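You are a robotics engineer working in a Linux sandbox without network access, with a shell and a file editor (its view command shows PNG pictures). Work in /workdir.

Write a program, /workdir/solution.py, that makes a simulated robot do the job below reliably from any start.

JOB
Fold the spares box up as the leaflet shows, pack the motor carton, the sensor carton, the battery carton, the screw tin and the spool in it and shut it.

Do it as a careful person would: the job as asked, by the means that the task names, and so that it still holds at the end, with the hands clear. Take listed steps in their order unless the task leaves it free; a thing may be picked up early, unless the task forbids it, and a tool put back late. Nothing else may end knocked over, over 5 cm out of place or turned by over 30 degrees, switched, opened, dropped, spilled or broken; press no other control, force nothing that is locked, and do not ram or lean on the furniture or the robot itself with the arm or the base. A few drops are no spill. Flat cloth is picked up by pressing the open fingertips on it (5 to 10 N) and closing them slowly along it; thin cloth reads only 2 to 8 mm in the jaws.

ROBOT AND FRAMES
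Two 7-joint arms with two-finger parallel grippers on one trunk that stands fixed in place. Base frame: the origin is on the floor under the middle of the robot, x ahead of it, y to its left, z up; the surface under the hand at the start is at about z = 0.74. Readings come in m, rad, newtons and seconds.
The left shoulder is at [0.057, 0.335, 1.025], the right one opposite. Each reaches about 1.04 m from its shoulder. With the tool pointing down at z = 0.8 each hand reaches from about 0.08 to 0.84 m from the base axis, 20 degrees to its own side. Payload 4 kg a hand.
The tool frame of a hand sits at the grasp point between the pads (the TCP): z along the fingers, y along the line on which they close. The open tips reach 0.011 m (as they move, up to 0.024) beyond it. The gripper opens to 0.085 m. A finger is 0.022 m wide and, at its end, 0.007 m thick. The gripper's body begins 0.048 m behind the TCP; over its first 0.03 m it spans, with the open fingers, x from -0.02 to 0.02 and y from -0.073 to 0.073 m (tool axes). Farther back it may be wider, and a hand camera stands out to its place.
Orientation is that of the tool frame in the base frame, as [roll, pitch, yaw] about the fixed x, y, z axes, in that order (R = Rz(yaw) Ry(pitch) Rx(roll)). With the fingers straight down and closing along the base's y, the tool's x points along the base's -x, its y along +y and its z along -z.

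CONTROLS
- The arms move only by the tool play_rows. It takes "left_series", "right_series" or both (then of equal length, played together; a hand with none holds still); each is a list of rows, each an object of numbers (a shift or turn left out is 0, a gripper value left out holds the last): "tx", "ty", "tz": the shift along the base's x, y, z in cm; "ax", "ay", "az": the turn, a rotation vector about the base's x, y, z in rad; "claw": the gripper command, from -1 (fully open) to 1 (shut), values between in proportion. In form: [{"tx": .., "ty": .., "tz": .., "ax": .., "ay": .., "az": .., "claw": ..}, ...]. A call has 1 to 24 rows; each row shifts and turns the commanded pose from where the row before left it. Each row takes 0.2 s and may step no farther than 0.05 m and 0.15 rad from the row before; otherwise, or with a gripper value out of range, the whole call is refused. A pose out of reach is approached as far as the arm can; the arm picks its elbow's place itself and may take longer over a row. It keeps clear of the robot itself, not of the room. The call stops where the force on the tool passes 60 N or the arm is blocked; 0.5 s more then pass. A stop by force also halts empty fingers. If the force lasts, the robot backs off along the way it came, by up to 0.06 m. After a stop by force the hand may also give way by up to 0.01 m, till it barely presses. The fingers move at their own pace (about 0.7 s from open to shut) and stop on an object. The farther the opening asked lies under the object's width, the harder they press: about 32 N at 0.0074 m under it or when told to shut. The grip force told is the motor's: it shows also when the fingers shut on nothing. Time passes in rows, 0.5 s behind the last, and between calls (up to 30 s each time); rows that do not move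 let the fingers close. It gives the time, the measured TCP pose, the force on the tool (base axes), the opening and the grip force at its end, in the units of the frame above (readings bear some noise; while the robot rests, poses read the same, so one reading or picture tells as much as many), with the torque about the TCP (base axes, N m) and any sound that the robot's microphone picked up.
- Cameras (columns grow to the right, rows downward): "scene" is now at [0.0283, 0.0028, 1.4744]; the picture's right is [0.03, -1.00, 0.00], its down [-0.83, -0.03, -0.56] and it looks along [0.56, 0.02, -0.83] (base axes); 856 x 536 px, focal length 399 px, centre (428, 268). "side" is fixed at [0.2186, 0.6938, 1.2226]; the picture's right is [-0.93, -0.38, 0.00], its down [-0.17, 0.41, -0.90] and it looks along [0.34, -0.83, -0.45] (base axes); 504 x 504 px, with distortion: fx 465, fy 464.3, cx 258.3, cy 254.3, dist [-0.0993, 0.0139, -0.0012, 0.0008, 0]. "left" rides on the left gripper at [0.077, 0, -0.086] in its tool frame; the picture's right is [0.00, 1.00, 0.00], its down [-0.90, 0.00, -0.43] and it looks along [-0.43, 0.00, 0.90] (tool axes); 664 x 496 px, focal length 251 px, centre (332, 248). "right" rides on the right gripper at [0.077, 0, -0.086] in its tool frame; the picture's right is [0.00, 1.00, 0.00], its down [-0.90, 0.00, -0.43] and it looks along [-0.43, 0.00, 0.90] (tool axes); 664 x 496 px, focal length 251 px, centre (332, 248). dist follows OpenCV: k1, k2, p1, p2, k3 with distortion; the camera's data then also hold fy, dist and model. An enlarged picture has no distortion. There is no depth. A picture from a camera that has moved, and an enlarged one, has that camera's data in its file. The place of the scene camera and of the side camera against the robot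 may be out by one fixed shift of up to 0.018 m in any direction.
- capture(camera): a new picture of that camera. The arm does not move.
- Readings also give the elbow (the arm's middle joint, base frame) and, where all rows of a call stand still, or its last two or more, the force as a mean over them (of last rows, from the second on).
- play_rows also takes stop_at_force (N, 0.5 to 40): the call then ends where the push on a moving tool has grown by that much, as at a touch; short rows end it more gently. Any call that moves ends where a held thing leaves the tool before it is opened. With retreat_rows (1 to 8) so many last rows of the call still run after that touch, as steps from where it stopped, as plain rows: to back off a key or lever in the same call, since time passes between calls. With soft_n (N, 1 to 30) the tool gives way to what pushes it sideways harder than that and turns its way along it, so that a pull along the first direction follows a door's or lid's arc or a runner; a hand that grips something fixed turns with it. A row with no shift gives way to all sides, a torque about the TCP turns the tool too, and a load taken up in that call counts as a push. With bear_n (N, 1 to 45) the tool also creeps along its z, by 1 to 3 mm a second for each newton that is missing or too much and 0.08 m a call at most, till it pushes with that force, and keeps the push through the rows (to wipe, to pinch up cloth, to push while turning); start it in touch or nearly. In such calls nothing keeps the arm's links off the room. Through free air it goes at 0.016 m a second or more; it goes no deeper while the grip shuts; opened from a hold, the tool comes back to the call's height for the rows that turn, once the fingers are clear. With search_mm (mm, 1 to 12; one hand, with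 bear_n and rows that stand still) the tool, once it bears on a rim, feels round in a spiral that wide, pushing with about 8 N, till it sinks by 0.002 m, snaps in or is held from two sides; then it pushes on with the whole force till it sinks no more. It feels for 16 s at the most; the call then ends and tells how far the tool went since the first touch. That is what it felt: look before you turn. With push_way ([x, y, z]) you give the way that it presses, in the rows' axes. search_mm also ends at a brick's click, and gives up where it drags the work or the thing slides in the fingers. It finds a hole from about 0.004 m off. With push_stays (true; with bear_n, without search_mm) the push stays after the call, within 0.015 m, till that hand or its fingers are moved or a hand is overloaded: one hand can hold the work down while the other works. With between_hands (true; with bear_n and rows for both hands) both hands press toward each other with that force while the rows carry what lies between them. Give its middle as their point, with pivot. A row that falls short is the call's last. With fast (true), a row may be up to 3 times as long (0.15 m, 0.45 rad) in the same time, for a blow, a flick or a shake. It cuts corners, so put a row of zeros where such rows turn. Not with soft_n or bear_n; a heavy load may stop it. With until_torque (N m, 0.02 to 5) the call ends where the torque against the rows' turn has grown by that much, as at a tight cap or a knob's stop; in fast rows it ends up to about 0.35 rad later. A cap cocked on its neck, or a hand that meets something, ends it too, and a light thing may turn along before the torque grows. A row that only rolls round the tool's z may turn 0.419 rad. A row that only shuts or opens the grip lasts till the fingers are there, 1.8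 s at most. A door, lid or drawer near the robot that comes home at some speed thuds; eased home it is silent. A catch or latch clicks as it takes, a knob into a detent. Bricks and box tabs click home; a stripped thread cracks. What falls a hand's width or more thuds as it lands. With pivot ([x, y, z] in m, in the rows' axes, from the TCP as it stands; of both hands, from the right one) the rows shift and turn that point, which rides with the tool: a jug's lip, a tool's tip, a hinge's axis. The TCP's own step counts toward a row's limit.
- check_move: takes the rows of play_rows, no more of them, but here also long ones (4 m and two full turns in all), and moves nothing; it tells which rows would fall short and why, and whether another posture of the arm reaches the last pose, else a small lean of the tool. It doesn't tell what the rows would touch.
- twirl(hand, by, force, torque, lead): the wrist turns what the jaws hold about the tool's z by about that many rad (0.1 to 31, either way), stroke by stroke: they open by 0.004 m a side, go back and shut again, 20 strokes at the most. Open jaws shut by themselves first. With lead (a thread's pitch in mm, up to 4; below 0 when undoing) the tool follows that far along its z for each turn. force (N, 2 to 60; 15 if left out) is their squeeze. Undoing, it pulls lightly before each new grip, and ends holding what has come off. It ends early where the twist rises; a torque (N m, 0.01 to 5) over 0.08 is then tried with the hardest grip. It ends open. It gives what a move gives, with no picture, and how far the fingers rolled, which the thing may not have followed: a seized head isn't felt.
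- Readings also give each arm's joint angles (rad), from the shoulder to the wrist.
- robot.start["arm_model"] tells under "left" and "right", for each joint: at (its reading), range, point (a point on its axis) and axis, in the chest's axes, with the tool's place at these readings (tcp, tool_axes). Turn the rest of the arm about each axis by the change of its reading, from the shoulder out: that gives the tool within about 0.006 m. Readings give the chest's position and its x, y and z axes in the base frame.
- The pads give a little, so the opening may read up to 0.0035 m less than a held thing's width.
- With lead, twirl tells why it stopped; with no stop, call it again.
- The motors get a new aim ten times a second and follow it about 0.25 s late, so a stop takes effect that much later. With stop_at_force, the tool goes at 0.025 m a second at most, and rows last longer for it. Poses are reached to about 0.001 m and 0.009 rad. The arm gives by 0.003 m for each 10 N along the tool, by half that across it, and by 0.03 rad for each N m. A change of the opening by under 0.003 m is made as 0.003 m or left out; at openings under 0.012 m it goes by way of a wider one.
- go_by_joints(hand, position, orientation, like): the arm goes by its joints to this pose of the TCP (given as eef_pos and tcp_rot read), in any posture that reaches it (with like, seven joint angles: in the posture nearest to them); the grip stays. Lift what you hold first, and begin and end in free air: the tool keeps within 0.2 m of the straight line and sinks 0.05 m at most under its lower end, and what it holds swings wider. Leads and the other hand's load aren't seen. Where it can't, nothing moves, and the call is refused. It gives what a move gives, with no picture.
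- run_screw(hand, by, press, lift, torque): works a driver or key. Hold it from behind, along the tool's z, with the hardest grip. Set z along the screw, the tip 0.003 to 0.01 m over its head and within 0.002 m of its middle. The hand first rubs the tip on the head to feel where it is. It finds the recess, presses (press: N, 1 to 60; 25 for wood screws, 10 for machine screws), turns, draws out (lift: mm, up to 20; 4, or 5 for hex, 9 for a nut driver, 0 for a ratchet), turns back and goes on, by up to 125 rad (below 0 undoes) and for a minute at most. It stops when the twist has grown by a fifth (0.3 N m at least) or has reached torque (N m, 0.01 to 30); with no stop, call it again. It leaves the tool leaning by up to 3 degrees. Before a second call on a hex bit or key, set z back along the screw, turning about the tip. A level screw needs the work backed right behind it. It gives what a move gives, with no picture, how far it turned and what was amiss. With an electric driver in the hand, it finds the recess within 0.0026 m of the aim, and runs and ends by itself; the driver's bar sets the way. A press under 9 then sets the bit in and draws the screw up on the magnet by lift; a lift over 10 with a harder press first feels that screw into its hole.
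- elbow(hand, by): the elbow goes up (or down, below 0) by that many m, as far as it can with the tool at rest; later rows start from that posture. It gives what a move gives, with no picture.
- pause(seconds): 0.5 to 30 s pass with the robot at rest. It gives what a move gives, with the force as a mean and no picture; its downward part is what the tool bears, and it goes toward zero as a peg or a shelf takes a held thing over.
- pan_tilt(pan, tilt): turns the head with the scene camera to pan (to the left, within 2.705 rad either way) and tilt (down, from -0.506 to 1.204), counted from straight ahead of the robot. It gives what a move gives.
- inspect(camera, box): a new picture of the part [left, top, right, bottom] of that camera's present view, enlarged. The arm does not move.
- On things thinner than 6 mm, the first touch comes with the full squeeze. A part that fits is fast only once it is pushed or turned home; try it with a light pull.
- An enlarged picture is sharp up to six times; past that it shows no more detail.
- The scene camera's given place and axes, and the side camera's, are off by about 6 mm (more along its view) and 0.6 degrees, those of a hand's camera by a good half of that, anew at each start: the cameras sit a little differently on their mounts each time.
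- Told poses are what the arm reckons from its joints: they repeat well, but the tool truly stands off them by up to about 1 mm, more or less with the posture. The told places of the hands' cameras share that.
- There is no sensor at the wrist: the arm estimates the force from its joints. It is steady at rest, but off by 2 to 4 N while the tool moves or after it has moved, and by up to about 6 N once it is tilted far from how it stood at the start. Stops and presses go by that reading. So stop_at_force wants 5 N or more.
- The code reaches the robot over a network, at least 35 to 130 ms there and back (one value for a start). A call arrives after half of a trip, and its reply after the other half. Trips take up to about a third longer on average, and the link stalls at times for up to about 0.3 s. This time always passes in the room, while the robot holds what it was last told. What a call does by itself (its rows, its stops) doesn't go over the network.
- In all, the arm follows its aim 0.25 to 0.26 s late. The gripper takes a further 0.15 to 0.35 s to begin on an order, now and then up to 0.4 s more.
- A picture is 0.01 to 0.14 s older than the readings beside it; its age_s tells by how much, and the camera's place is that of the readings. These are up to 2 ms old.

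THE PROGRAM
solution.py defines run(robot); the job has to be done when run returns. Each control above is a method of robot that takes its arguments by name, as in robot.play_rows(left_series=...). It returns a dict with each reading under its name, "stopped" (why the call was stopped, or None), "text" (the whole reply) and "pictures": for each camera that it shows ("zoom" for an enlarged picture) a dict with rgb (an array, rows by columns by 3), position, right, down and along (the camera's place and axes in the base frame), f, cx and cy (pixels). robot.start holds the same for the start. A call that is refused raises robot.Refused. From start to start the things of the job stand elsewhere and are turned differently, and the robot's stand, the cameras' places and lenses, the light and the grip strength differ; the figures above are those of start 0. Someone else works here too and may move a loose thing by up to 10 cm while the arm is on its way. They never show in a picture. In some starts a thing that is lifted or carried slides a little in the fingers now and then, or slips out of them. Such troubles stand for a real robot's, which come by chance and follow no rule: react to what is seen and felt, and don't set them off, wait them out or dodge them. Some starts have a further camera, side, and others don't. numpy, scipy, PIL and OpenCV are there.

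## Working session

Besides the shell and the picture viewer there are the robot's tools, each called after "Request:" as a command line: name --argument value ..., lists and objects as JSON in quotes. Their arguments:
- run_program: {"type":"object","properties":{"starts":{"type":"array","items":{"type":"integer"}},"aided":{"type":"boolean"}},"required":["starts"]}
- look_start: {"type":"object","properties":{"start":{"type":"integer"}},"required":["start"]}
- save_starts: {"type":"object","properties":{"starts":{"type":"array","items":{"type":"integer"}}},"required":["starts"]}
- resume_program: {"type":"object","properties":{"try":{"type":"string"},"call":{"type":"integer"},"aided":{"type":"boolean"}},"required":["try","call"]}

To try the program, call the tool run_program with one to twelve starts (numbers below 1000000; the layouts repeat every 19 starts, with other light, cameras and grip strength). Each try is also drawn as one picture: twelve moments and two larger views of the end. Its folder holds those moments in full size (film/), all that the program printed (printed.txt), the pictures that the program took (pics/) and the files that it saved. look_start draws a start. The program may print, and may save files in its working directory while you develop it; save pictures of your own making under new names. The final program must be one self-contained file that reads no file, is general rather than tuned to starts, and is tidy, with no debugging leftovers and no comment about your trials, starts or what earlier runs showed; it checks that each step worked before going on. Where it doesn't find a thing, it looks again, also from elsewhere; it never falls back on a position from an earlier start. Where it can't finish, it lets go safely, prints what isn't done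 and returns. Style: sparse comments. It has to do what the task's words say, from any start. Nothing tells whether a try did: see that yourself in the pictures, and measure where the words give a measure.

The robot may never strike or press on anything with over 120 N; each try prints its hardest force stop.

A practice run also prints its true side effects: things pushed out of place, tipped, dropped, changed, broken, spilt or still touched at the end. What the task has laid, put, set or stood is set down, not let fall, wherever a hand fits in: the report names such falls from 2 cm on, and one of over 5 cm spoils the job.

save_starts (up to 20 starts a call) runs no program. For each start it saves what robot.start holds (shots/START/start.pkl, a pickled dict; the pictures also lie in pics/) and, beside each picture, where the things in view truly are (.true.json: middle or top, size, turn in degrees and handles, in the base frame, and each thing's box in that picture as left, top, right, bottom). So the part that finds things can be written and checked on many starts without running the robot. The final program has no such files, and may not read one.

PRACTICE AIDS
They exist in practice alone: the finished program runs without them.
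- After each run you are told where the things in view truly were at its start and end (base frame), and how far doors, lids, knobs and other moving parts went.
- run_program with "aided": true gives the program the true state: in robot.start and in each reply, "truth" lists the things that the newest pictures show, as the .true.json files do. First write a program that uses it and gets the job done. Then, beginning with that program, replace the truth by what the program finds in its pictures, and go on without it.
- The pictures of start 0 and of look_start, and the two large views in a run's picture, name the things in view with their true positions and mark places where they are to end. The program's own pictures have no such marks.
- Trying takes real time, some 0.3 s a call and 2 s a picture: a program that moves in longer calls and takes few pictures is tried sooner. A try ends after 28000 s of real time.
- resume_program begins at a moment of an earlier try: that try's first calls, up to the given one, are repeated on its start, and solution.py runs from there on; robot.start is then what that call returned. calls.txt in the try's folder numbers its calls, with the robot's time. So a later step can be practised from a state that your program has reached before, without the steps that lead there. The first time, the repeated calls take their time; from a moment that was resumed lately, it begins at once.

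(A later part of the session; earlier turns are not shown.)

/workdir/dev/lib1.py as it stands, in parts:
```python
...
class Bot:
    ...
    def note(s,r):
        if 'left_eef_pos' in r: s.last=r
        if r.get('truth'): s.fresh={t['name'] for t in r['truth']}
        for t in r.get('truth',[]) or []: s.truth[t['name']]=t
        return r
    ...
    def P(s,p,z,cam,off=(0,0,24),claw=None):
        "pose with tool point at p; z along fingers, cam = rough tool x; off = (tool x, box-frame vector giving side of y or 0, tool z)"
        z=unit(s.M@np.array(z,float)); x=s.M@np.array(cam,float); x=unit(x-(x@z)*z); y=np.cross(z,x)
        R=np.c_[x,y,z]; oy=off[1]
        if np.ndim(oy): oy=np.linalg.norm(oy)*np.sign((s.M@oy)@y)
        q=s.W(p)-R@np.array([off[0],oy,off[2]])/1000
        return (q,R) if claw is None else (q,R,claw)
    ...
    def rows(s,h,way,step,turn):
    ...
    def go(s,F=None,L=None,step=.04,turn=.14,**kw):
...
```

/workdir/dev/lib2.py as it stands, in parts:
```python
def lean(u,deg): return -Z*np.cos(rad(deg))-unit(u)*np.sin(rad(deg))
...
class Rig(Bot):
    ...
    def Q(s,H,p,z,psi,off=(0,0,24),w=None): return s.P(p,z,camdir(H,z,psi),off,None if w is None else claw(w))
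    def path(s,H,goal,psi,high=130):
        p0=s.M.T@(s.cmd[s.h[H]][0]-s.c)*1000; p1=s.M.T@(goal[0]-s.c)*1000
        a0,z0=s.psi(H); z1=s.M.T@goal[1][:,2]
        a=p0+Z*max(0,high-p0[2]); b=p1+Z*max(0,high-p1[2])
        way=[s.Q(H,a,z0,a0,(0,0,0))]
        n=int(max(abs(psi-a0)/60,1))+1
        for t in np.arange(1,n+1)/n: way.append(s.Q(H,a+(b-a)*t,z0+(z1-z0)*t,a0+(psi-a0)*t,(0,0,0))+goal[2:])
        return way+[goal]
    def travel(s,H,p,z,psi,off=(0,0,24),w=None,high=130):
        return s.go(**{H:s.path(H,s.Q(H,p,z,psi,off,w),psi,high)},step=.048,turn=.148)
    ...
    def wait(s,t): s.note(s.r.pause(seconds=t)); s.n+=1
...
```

View /workdir/pics/m.png

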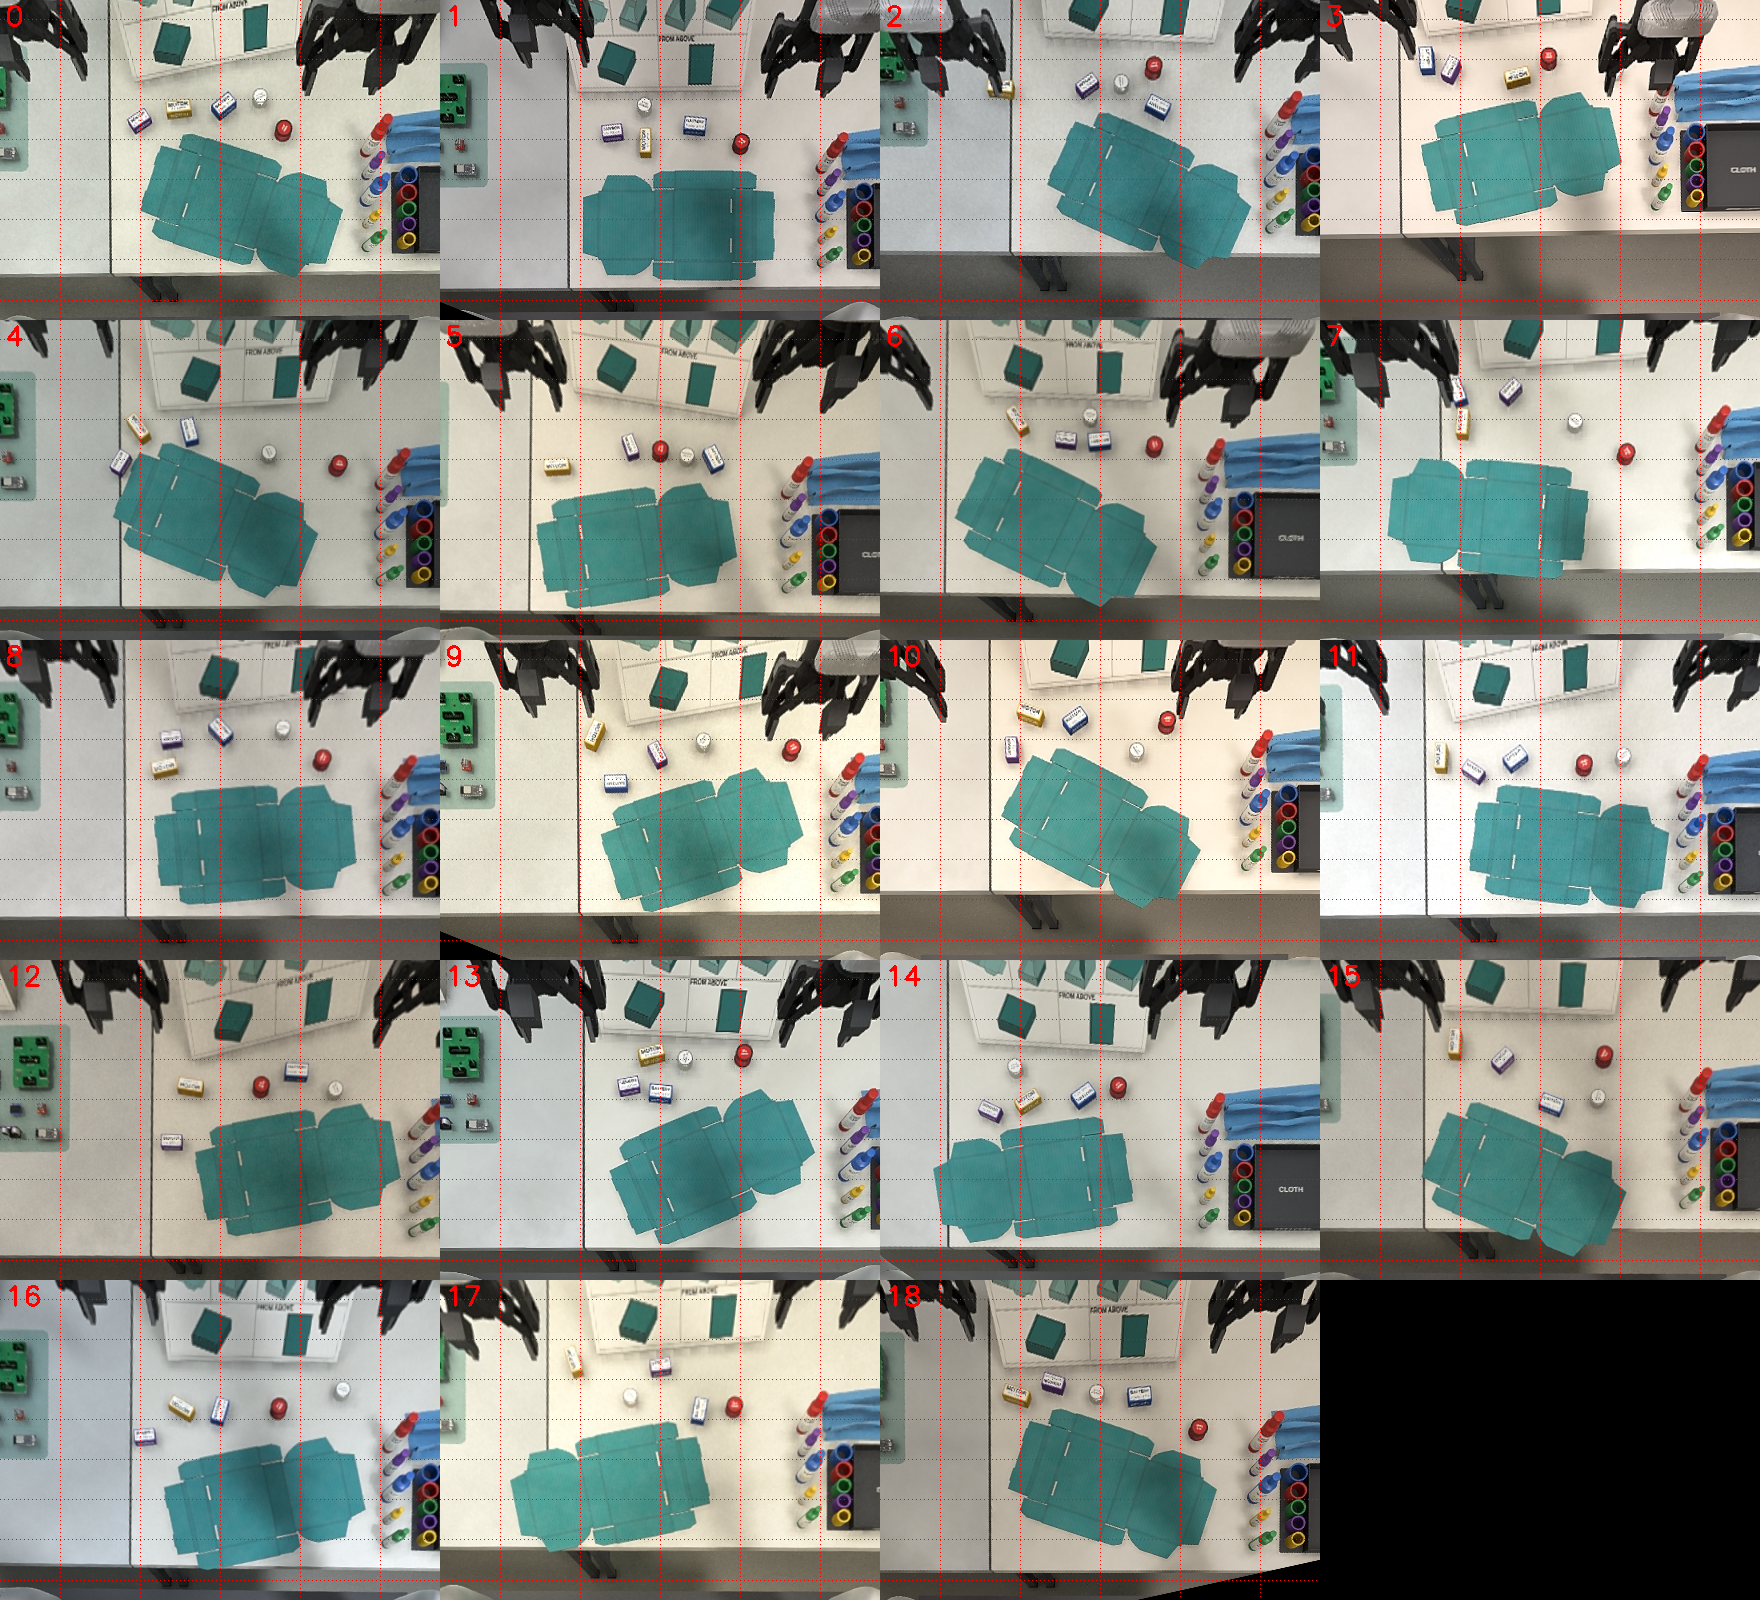

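```bash
cd /workdir
cat runs/029_start3/pics/268_side.json runs/029_start3/pics/269_zoom.json | tr -d ' \n' | cut -c1-900; echo
cat > dev/e27.py <<'E'
def run(robot):
    B=Rig(robot); D=dict(views=[],truth=dict(B.truth),model=robot.start['arm_model'])
    def grab(cam,box=None):
        r=B.note(robot.inspect(camera=cam,box=box) if box else robot.capture(camera=cam)); P=dict(r['pictures']['zoom' if box else cam]); P['name']=cam
        P['last']={k:v for k,v in B.last.items() if k not in('pictures','truth','text')}; D['views'].append(P); return P
    c0,M0=B.c.copy(),B.M.copy()
    B.c=np.array([.4,0,.74]); B.M=np.diag([-1.,1 if B.mir else -1,1])
    B.go(F=B.path('F',B.Q('F',[0,-330,230],-Z,0),0),L=B.path('L',B.Q('L',[0,330,230],-Z,0),0))
    B.note(robot.pan_tilt(pan=0,tilt=1.0)); P=grab('scene')
    def box(pts):
        d=np.array(pts)-P['position']; z=d@P['along']; u=P['cx']+P['f']*(d@P['right'])/z; v=P['cy']+P['f']*(d@P['down'])/z
        return [int(max(0,u.min())),int(max(0,v.min())),int(min(856,u.max())),int(min(536,v.max()))]
    grab('scene',box([c0+M0@[x,y,0] for x in(-.16,.16) for y in(-.2,.33)]))
    names=['motor carton','sensor carton','battery carton','screw tin','spool']
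    grab('scene',box([[x,y,.74] for x in(c0[0]+.08,c0[0]+.36) for y in(-.36,.33)]))
    B.c,B.M=c0,M0
    for H,y in(('F',0),('L',110)):
        for psi,h in((0,200),(135,150),(270,180)):
            B.travel(H,[0,y,h],-Z,psi); B.wait(.5); grab(B.h[H])
        B.travel(H,[30,-330 if H=='F' else 400,230],-Z,0)
    for n in names:
        if n not in B.truth: continue
        p=B.M.T@(np.array(B.truth[n]['centre'])-B.c)*1000; H='F' if (B.truth[n]['centre'][1]>0)!=B.mir else 'L'
        B.travel(H,[p[0]+20,p[1],110],-Z,0); B.wait(.5); grab(B.h[H])['item']=n
        B.travel(H,[30,-330 if H=='F' else 400,230],-Z,0)
    D['truth2']=dict(B.truth); pickle.dump(D,open('data.pkl','wb'))
    for xb in(.32,):
        B.c=np.array([xb,.08,.74]); B.M=np.diag([-1.,1 if B.mir else -1,1])
        for H,y in(('F',-35),('L',222)):
          for lam in(3,12,20):
            cmd=dict(B.cmd); way=B.path(H,B.Q(H,[150,y,0],lean(X,lam),270,(0,X*42.5,11)),270)
            r=robot.check_move(**{B.h[H]+'_series':B.rows(B.h[H],way,9,9)}); B.cmd=cmd
            print(xb,H,lam,r['text'][:150])
E
cat dev/lib1.py dev/lib2.py dev/e27.py > solution.py; python3 -m py_compile solution.py
```

```text
{"position":[0.1179,0.9626,1.3422],"right":[-0.8821,-0.4711,0.0],"down":[-0.2076,0.3888,-0.8976],"along":[0.4228,-0.7918,-0.4408],"f":619.5,"cx":258.3,"cy":254.3,"fy":618.7,"dist":[-0.0993,0.0139,-0.0012,0.0008,0],"model":"radial","age_s":0.049}{"position":[0.1179,0.9626,1.3422],"right":[-0.8821,-0.4711,0.0],"down":[-0.2076,0.3888,-0.8976],"along":[0.4228,-0.7918,-0.4408],"f":1443.6,"cx":164.3,"cy":233.6,"age_s":0.028}
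```

Request:
run_program --starts '[1,3,12,16]' --aided true

```text
start 1: the program ran to its end; ended at 90 s after 53 calls; force stops 0; side effects: none; picture: runs/036_start1/film.png
truly, at the start (base frame, m): spares box middle [0.382, -0.108, 0.741], turned -1.0 degrees; motor carton middle [0.587, 0.038, 0.75], turned 0.0 degrees; spares box inside top [0.382, -0.106, 0.743], turned -1.0 degrees; sensor carton middle [0.613, 0.122, 0.749], turned -84.0 degrees; battery carton middle [0.629, -0.086, 0.748], turned -96.0 degrees; screw tin middle [0.678, 0.04, 0.748], turned 67.0 degrees; spool middle [0.582, -0.202, 0.749], turned -131.0 degrees; spares box right front ear middle [0.496, -0.212, 0.741], turned to -0.0 degrees (shut 90.0, open 0.0); contact cleaner bottle middle [0.525, -0.408, 0.79], turned -90.0 degrees; spares box wall top middle [0.38, -0.236, 0.741], turned to -0.0 degrees (shut 90.0, open 0.0); spares box inner wall middle [0.38, -0.263, 0.741], turned to 0.0 degrees (shut 90.0, open 0.0); spares box front wall middle [0.381, -0.209, 0.741], turned to -0.0 degrees (shut 90.0, open 0.0); glue remover bottle middle [0.465, -0.408, 0.777], turned -90.0 degrees; alcohol bottle middle [0.403, -0.408, 0.786], turned -90.0 degrees; spares box right lid wing middle [0.489, 0.09, 0.741], turned to 0.0 degrees (shut 90.0, open 0.0); spares box right side middle [0.497, -0.109, 0.741], turned to 0.0 degrees (shut 90.0, open 0.0)
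truly, at the end (base frame, m): spares box middle [0.382, -0.108, 0.741], turned -1.0 degrees; motor carton middle [0.587, 0.038, 0.75], turned 0.0 degrees; spares box inside top [0.382, -0.106, 0.743], turned -1.0 degrees; sensor carton middle [0.613, 0.122, 0.749], turned -84.0 degrees; battery carton middle [0.629, -0.086, 0.748], turned -96.0 degrees; screw tin middle [0.678, 0.04, 0.748], turned 67.0 degrees; spool middle [0.582, -0.202, 0.749], turned -131.0 degrees; alcohol bottle middle [0.403, -0.408, 0.786], turned -90.0 degrees; flux bottle middle [0.342, -0.408, 0.772], turned -90.0 degrees; lens fluid bottle middle [0.285, -0.408, 0.781], turned -90.0 degrees; glue remover bottle middle [0.465, -0.408, 0.777], turned -90.0 degrees; contact cleaner bottle middle [0.525, -0.408, 0.79], turned -90.0 degrees; spares box lid flap middle [0.385, 0.179, 0.741], turned to 0.0 degrees (shut 90.0, open 0.0); cleaning caddy middle [0.37, -0.6, 0.754], turned -90.0 degrees; spares box inner wall middle [0.38, -0.263, 0.741], turned to 0.0 degrees (shut 90.0, open 0.0); spares box wall top middle [0.38, -0.236, 0.741], turned to -0.0 degrees (shut 90.0, open 0.0)
truly, parts that move: spares box right front ear turns from 90 (shut) to 0 (open) degrees: -0 at the start, -0 to -0 on the way, -0 at the end; spares box wall top turns from 90 (shut) to 0 (open) degrees: -0 at the start, -0 to -0 on the way, -0 at the end; spares box inner wall turns from 90 (shut) to 0 (open) degrees: 0 at the start, 0 to 0 on the way, 0 at the end; spares box front wall turns from 90 (shut) to 0 (open) degrees: -0 at the start, -0 to -0 on the way, -0 at the end; spares box right lid wing turns from 90 (shut) to 0 (open) degrees: 0 at the start, 0 to 0 on the way, 0 at the end; spares box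 right side turns from 90 (shut) to 0 (open) degrees: 0 at the start, 0 to 0 on the way, 0 at the end; spares box lid flap turns from 90 (shut) to 0 (open) degrees: 0 at the start, 0 to 0 on the way, 0 at the end; spares box back wall turns from 90 (shut) to 0 (open) degrees: -0 at the start, -0 to -0 on the way, -0 at the end
0.32 F 3 every row is in reach
0.32 F 12 right hand would fall short: row 7 (row 7: the arm would meet the robot's body; short by 0.005 m and 0.0 rad; no clear posture reaches the last pose f
0.32 F 20 right hand would fall short: row 7 (row 7: the arm would meet the robot's body; short by 0.057 m and 0.0 rad; no clear posture reaches the last pose f
0.32 L 3 left hand would fall short: row 6, 7 (row 6: joint 4 at its end (1 is at the shoulder); short by 0.026 m and 0.611 rad; no clear posture reaches the l
0.32 L 12 left hand would fall short: row 5, 6, 7 (row 5: joint 4 at its end (1 is at the shoulder); short by 0.016 m and 0.367 rad; no clear posture reaches th
0.32 L 20 left hand would fall short: row 5, 6, 7 (row 5: joint 4 at its end (1 is at the shoulder); short by 0.033 m and 0.75 rad; no clear posture reaches the

start 3: the program ran to its end; ended at 89 s after 53 calls; force stops 0; side effects: none; picture: runs/036_start3/film.png
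truly, at the start (base frame, m): spares box middle [0.549, 0.092, 0.741], turned -168.0 degrees; motor carton middle [0.756, 0.037, 0.75], turned 105.0 degrees; spares box inside top [0.55, 0.091, 0.743], turned -168.0 degrees; sensor carton middle [0.778, 0.203, 0.749], turned 153.0 degrees; battery carton middle [0.803, 0.264, 0.748], turned -177.0 degrees; screw tin middle [0.769, -0.209, 0.748], turned 179.0 degrees; spool middle [0.803, -0.042, 0.749], turned 91.0 degrees; alcohol bottle middle [0.553, -0.308, 0.786], turned -90.0 degrees; spares box right lid wing middle [0.488, -0.125, 0.741], turned to 0.0 degrees (shut 90.0, open 0.0); flux bottle middle [0.492, -0.308, 0.772], turned -90.0 degrees; lens fluid bottle middle [0.435, -0.308, 0.781], turned -90.0 degrees; spares box lid flap middle [0.61, -0.189, 0.741], turned to 0.0 degrees (shut 90.0, open 0.0); glue remover bottle middle [0.615, -0.308, 0.777], turned -90.0 degrees; spares box lid middle [0.591, -0.1, 0.741], turned to 0.0 degrees (shut 90.0, open 0.0); contact cleaner bottle middle [0.675, -0.308, 0.79], turned -90.0 degrees; spares box right back ear middle [0.458, -0.03, 0.741], turned to 0.0 degrees (shut 90.0, open 0.0)
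truly, at the end (base frame, m): spares box middle [0.549, 0.092, 0.741], turned -168.0 degrees; motor carton middle [0.756, 0.037, 0.75], turned 105.0 degrees; spares box inside top [0.55, 0.091, 0.743], turned -168.0 degrees; sensor carton middle [0.778, 0.203, 0.749], turned 153.0 degrees; battery carton middle [0.803, 0.264, 0.748], turned -177.0 degrees; screw tin middle [0.769, -0.209, 0.748], turned 179.0 degrees; spool middle [0.803, -0.042, 0.749], turned 91.0 degrees; contact cleaner bottle middle [0.675, -0.308, 0.79], turned -90.0 degrees; glue remover bottle middle [0.615, -0.308, 0.777], turned -90.0 degrees; alcohol bottle middle [0.553, -0.308, 0.786], turned -90.0 degrees; flux bottle middle [0.492, -0.308, 0.772], turned -90.0 degrees; lens fluid bottle middle [0.435, -0.308, 0.781], turned -90.0 degrees; spares box lid flap middle [0.61, -0.189, 0.741], turned to 0.0 degrees (shut 90.0, open 0.0); spares box inner wall middle [0.517, 0.244, 0.741], turned to 0.0 degrees (shut 90.0, open 0.0); cleaning caddy middle [0.52, -0.5, 0.754], turned -90.0 degrees; spares box wall top middle [0.523, 0.218, 0.741], turned to -0.0 degrees (shut 90.0, open 0.0)
truly, parts that move: spares box right lid wing turns from 90 (shut) to 0 (open) degrees: 0 at the start, 0 to 0 on the way, 0 at the end; spares box lid flap turns from 90 (shut) to 0 (open) degrees: 0 at the start, 0 to 0 on the way, 0 at the end; spares box lid turns from 90 (shut) to 0 (open) degrees: 0 at the start, 0 to 0 on the way, 0 at the end; spares box right back ear turns from 90 (shut) to 0 (open) degrees: 0 at the start, 0 to 0 on the way, 0 at the end; spares box inner wall turns from 90 (shut) to 0 (open) degrees: 0 at the start, 0 to 0 on the way, 0 at the end; spares box right front ear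 turns from 90 (shut) to 0 (open) degrees: -0 at the start, -0 to -0 on the way, -0 at the end; spares box wall top turns from 90 (shut) to 0 (open) degrees: -0 at the start, -0 to -0 on the way, -0 at the end; spares box front wall turns from 90 (shut) to 0 (open) degrees: -0 at the start, -0 to -0 on the way, -0 at the end
  !! 18 ['left hand out of reach, approached as far as the arm can: row 13 (row 13: joint 4 at its end (1 is at the shoulder); short by 0.025 m and 0.0 rad)']
  !! 24 ['left hand out of reach, approached as far as the arm can: row 9 (row 9: joint 4 at its end (1 is at the shoulder); short by 0.009 m and 0.0 rad)']
  !! 30 ['right hand out of reach, approached as far as the arm can: row 8 (row 8: joint 4, 7 at its end (1 is at the shoulder); short by 0.041 m and 0.0 rad)']
0.32 F 3 every row is in reach
0.32 F 12 left hand would fall short: row 7 (row 7: joint 4, 7 at its end (1 is at the shoulder); short by 0.037 m and 0.0 rad; no clear posture reaches the las
0.32 F 20 left hand would fall short: row 7 (row 7: the arm would meet the robot's body; short by 0.057 m and 0.0 rad; no clear posture reaches the last pose fr
0.32 L 3 right hand would fall short: row 7 (row 7: joint 4, 7 at its end (1 is at the shoulder); short by 0.027 m and 0.0 rad; another posture of the arm reac
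0.32 L 12 right hand would fall short: row 7 (row 7: joint 4, 7 at its end (1 is at the shoulder); short by 0.093 m and 0.0 rad; no clear posture reaches the la
0.32 L 20 right hand would fall short: row 6, 7 (row 6: joint 4, 7 at its end (1 is at the shoulder); short by 0.029 m and 0.314 rad; no clear posture reaches t

start 12: the program ran to its end; ended at 82 s after 53 calls; force stops 0; side effects: none; picture: runs/036_start12/film.png
truly, at the start (base frame, m): spares box middle [0.431, -0.111, 0.741], turned -169.0 degrees; motor carton middle [0.636, 0.09, 0.75], turned 80.0 degrees; spares box inside top [0.431, -0.112, 0.743], turned -169.0 degrees; sensor carton middle [0.502, 0.135, 0.749], turned -91.0 degrees; battery carton middle [0.673, -0.168, 0.748], turned -94.0 degrees; screw tin middle [0.626, -0.261, 0.748], turned -158.0 degrees; spool middle [0.636, -0.082, 0.749], turned 170.0 degrees; spares box lid middle [0.467, -0.304, 0.741], turned to 0.0 degrees (shut 90.0, open 0.0); spares box back wall middle [0.449, -0.21, 0.741], turned to -0.0 degrees (shut 90.0, open 0.0); spares box left front ear middle [0.525, 0.011, 0.741], turned to -0.0 degrees (shut 90.0, open 0.0); spares box left lid wing middle [0.571, -0.287, 0.741], turned to 0.0 degrees (shut 90.0, open 0.0); spares box inner wall middle [0.402, 0.042, 0.741], turned to 0.0 degrees (shut 90.0, open 0.0); spares box left back ear middle [0.563, -0.188, 0.741], turned to 0.0 degrees (shut 90.0, open 0.0); contact cleaner bottle middle [0.525, -0.458, 0.79], turned -90.0 degrees; spares box right lid wing middle [0.364, -0.326, 0.741], turned to 0.0 degrees (shut 90.0, open 0.0); spares box lid flap middle [0.484, -0.393, 0.741], turned to 0.0 degrees (shut 90.0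, open 0.0)
truly, at the end (base frame, m): spares box middle [0.431, -0.111, 0.741], turned -169.0 degrees; motor carton middle [0.636, 0.09, 0.75], turned 80.0 degrees; spares box inside top [0.431, -0.112, 0.743], turned -169.0 degrees; sensor carton middle [0.502, 0.135, 0.749], turned -91.0 degrees; battery carton middle [0.673, -0.168, 0.748], turned -94.0 degrees; screw tin middle [0.626, -0.261, 0.748], turned -158.0 degrees; spool middle [0.636, -0.082, 0.749], turned 170.0 degrees; contact cleaner bottle middle [0.525, -0.458, 0.79], turned -90.0 degrees; glue remover bottle middle [0.465, -0.458, 0.777], turned -90.0 degrees; alcohol bottle middle [0.403, -0.458, 0.786], turned -90.0 degrees; flux bottle middle [0.342, -0.458, 0.772], turned -90.0 degrees; spares box lid flap middle [0.484, -0.393, 0.741], turned to 0.0 degrees (shut 90.0, open 0.0); blue cloth middle [0.559, -0.649, 0.75], its own corners [[0.497, -0.511, 0.741], [0.496, -0.797, 0.741], [0.639, -0.788, 0.741], [0.61, -0.497, 0.743]], 45% lying open; lens fluid bottle middle [0.285, -0.458, 0.781], turned -90.0 degrees; cleaning caddy middle [0.37, -0.65, 0.754], turned -90.0 degrees; spares box inner wall middle [0.402, 0.042, 0.741], turned to 0.0 degrees (shut 90.0, open 0.0)
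truly, parts that move: spares box lid turns from 90 (shut) to 0 (open) degrees: 0 at the start, 0 to 0 on the way, 0 at the end; spares box back wall turns from 90 (shut) to 0 (open) degrees: -0 at the start, -0 to -0 on the way, -0 at the end; spares box left front ear turns from 90 (shut) to 0 (open) degrees: -0 at the start, -0 to -0 on the way, -0 at the end; spares box left lid wing turns from 90 (shut) to 0 (open) degrees: 0 at the start, 0 to 0 on the way, 0 at the end; spares box inner wall turns from 90 (shut) to 0 (open) degrees: 0 at the start, 0 to 0 on the way, 0 at the end; spares box left back ear turns from 90 (shut) to 0 (open) degrees: 0 at the start, 0 to 0 on the way, 0 at the end; spares box right lid wing turns from 90 (shut) to 0 (open) degrees: 0 at the start, 0 to 0 on the way, 0 at the end; spares box lid flap turns from 90 (shut) to 0 (open) degrees: 0 at the start, 0 to 0 on the way, 0 at the end
0.32 F 3 every row is in reach
0.32 F 12 left hand would fall short: row 7 (row 7: joint 4, 7 at its end (1 is at the shoulder); short by 0.037 m and 0.0 rad; no clear posture reaches the las
0.32 F 20 left hand would fall short: row 7 (row 7: joint 4, 7 at its end (1 is at the shoulder); short by 0.083 m and 0.0 rad; no clear posture reaches the las
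0.32 L 3 right hand would fall short: row 7 (row 7: joint 4, 7 at its end (1 is at the shoulder); short by 0.03 m and 0.0 rad; no clear posture reaches the las
0.32 L 12 right hand would fall short: row 7 (row 7: the arm would meet the robot's body; short by 0.077 m and 0.0 rad; no clear posture reaches the last pose f
0.32 L 20 right hand would fall short: row 6, 7 (row 6: joint 4 at its end (1 is at the shoulder); short by 0.095 m and 0.977 rad; no clear posture reaches the

start 16: the program ran to its end; ended at 81 s after 53 calls; force stops 0; side effects: none; picture: runs/036_start16/film.png
truly, at the start (base frame, m): spares box middle [0.372, -0.038, 0.741], turned -168.0 degrees; motor carton middle [0.607, 0.109, 0.75], turned 59.0 degrees; spares box inside top [0.372, -0.04, 0.743], turned -168.0 degrees; sensor carton middle [0.537, 0.199, 0.749], turned -84.0 degrees; battery carton middle [0.602, 0.015, 0.748], turned -16.0 degrees; screw tin middle [0.656, -0.287, 0.748], turned 70.0 degrees; spool middle [0.611, -0.13, 0.749], turned 148.0 degrees; spares box left lid wing middle [0.517, -0.21, 0.741], turned to 0.0 degrees (shut 90.0, open 0.0); spares box left back ear middle [0.506, -0.111, 0.741], turned to 0.0 degrees (shut 90.0, open 0.0); spares box left front ear middle [0.463, 0.087, 0.741], turned to -0.0 degrees (shut 90.0, open 0.0); spares box lid middle [0.414, -0.23, 0.741], turned to 0.0 degrees (shut 90.0, open 0.0); spares box back wall middle [0.394, -0.137, 0.741], turned to -0.0 degrees (shut 90.0, open 0.0); spares box lid flap middle [0.433, -0.319, 0.741], turned to 0.0 degrees (shut 90.0, open 0.0); contact cleaner bottle middle [0.525, -0.408, 0.79], turned -90.0 degrees; spares box left side middle [0.485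, -0.013, 0.741], turned to 0.0 degrees (shut 90.0, open 0.0); glue remover bottle middle [0.465, -0.408, 0.777], turned -90.0 degrees
truly, at the end (base frame, m): spares box middle [0.372, -0.038, 0.741], turned -168.0 degrees; motor carton middle [0.607, 0.109, 0.75], turned 59.0 degrees; spares box inside top [0.372, -0.04, 0.743], turned -168.0 degrees; sensor carton middle [0.537, 0.199, 0.749], turned -84.0 degrees; battery carton middle [0.602, 0.015, 0.748], turned -16.0 degrees; screw tin middle [0.656, -0.287, 0.748], turned 70.0 degrees; spool middle [0.611, -0.13, 0.749], turned 148.0 degrees; alcohol bottle middle [0.403, -0.408, 0.786], turned -90.0 degrees; glue remover bottle middle [0.465, -0.408, 0.777], turned -90.0 degrees; contact cleaner bottle middle [0.525, -0.408, 0.79], turned -90.0 degrees; flux bottle middle [0.342, -0.408, 0.772], turned -90.0 degrees; lens fluid bottle middle [0.285, -0.408, 0.781], turned -90.0 degrees; spares box lid flap middle [0.433, -0.319, 0.741], turned to 0.0 degrees (shut 90.0, open 0.0); cleaning caddy middle [0.37, -0.6, 0.754], turned -90.0 degrees; spares box inner wall middle [0.339, 0.113, 0.741], turned to 0.0 degrees (shut 90.0, open 0.0); blue cloth middle [0.558, -0.599, 0.75], its own corners [[0.496, -0.461, 0.741], [0.496, -0.747, 0.741], [0.639, -0.738, 0.741], [0.61, -0.447, 0.743]], 45% lying open
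truly, parts that move: spares box left lid wing turns from 90 (shut) to 0 (open) degrees: 0 at the start, 0 to 0 on the way, 0 at the end; spares box left back ear turns from 90 (shut) to 0 (open) degrees: 0 at the start, 0 to 0 on the way, 0 at the end; spares box left front ear turns from 90 (shut) to 0 (open) degrees: -0 at the start, -0 to -0 on the way, -0 at the end; spares box lid turns from 90 (shut) to 0 (open) degrees: 0 at the start, 0 to 0 on the way, 0 at the end; spares box back wall turns from 90 (shut) to 0 (open) degrees: -0 at the start, -0 to -0 on the way, -0 at the end; spares box lid flap turns from 90 (shut) to 0 (open) degrees: 0 at the start, 0 to 0 on the way, 0 at the end; spares box left side turns from 90 (shut) to 0 (open) degrees: 0 at the start, 0 to 0 on the way, 0 at the end; spares box right lid wing turns from 90 (shut) to 0 (open) degrees: 0 at the start, 0 to 0 on the way, 0 at the end
0.32 F 3 left hand would fall short: row 7 (row 7: the arm would meet the robot's body; short by 0.004 m and 0.0 rad; no clear posture reaches the last pose fr
0.32 F 12 left hand would fall short: row 7 (row 7: joint 4, 7 at its end (1 is at the shoulder); short by 0.037 m and 0.0 rad; no clear posture reaches the las
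0.32 F 20 left hand would fall short: row 7 (row 7: the arm would meet the robot's body; short by 0.051 m and 0.0 rad; no clear posture reaches the last pose fr
0.32 L 3 right hand would fall short: row 7 (row 7: joint 4, 7 at its end (1 is at the shoulder); short by 0.02 m and 0.0 rad; no clear posture reaches the las
0.32 L 12 right hand would fall short: row 7 (row 7: the arm would meet the robot's body; short by 0.097 m and 0.0 rad; no clear posture reaches the last pose f
0.32 L 20 right hand would fall short: row 6, 7 (row 6: joint 4 at its end (1 is at the shoulder); short by 0.063 m and 0.785 rad; no clear posture reaches the
```

```bash
cd /workdir; python3 - <<'E'
import pickle,numpy as np
np.set_printoptions(suppress=True,precision=3,linewidth=200)
D=pickle.load(open('runs/036_start3/data.pkl','rb'))
m=D['model']['left']
for k,v in m.items():
    if k=='joints' or isinstance(v,list) and isinstance(v[0],dict):
        for j in v: print(j)
    else: print(k,v)
for P in D['views']:
    h=P['name']; 
    if h!='scene': print(h,np.array(P['last'][h+'_eef_pos']),np.array(P['last'][h+'_joint angles']),np.array(P['last'][h+'_elbow']),P.get('item'))
    else: print(P['rgb'].shape,P['f'],P['cx'],P['cy'],P['position'],P['along'])
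print(P['last'].keys())
E
```

```text
at [-0.02339, 0.37263, -0.40335, 1.37794, 0.14521, 1.41965, 2.7639]
range [[-3.05433, 3.05433], [-2.19911, 2.19911], [-3.05433, 3.05433], [0.03491, 2.53073], [-3.05433, 3.05433], [-2.04204, 2.04204], [-3.05433, 3.05433]]
point [[0.06, 0.33, -0.1284], [0.0599, 0.3354, 0.0], [0.1363, 0.3435, 0.1959], [0.2107, 0.3394, 0.3928], [0.4001, 0.2577, 0.3624], [0.4974, 0.2189, 0.3465], [0.4974, 0.2188, 0.179]]
axis [[0.0, 0.0, -1.0], [-0.0233, 0.9997, 0.0], [0.364, 0.0085, 0.9314], [0.344, 0.928, -0.1429], [0.9193, -0.3638, -0.1502], [0.368, 0.9298, 0.0001], [0.0004, 0.0, -1.0]]
slides [False, False, False, False, False, False, False]
tcp [0.4975, 0.2188, 0.037]
tool_axes [[-1.0, -0.0007, -0.0004], [-0.0007, 1.0, 0.0], [0.0004, 0.0, -1.0]]
(536, 856, 3) 418.2 428.0 268.0 [0.026 0.    1.473] [ 0.541  0.    -0.841]
(536, 856, 3) 1330.7 445.5 318.9 [0.026 0.    1.473] [ 0.541  0.    -0.841]
(536, 856, 3) 1166.0 409.9 523.1 [0.026 0.    1.473] [ 0.541  0.    -0.841]
left [0.549 0.092 0.964] [ 0.223  0.661 -0.429  1.244  0.267  1.293  2.288] [0.311 0.279 1.358] None
left [0.549 0.092 0.914] [ 0.534  0.665  0.148  1.346 -0.099  1.141  0.204] [0.287 0.202 1.355] None
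left [0.549 0.092 0.945] [ 0.853  0.71   0.759  1.316 -0.485  1.297 -1.869] [0.248 0.125 1.341] None
right [ 0.572 -0.017  0.965] [ 0.251  0.876 -0.771  0.962  0.572  1.489  2.489] [ 0.372 -0.257  1.297] None
right [ 0.573 -0.017  0.914] [ 0.438  0.817 -0.243  1.068  0.185  1.278  0.333] [ 0.339 -0.205  1.314] None
right [ 0.572 -0.017  0.945] [ 0.684  0.777  0.3    1.042 -0.213  1.347 -1.784] [ 0.293 -0.147  1.324] None
left [0.722 0.05  0.879] [ 0.396  1.34  -0.187  0.021  0.185  1.775  2.531] [0.44  0.177 1.122] motor carton
left [0.758 0.199 0.875] [ 0.161  1.237 -0.204  0.276  0.194  1.632  2.719] [0.453 0.272 1.164] sensor carton
left [0.775 0.264 0.877] [ 0.087  1.328 -0.183  0.059  0.183  1.751  2.833] [0.467 0.3   1.127] battery carton
right [ 0.75  -0.214  0.873] [ 0.049  1.208 -0.667  0.445  0.614  1.571  3.026] [ 0.452 -0.318  1.178] screw tin
right [ 0.737 -0.113  0.903] [ 0.304  1.312 -0.616  0.024  0.613  1.805  3.026] [ 0.449 -0.215  1.136] spool
dict_keys(['stopped', 't', 'left_eef_pos', 'left_tcp_rot', 'left_force', 'left_mean force', 'left_ft_torque', 'left_width', 'left_finger_force', 'left_joint angles', 'left_elbow', 'right_eef_pos', 'right_tcp_rot', 'right_force', 'right_mean force', 'right_ft_torque', 'right_width', 'right_finger_force', 'right_joint angles', 'right_elbow', 'chest position', 'chest axes', 'head pan, tilt'])
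```

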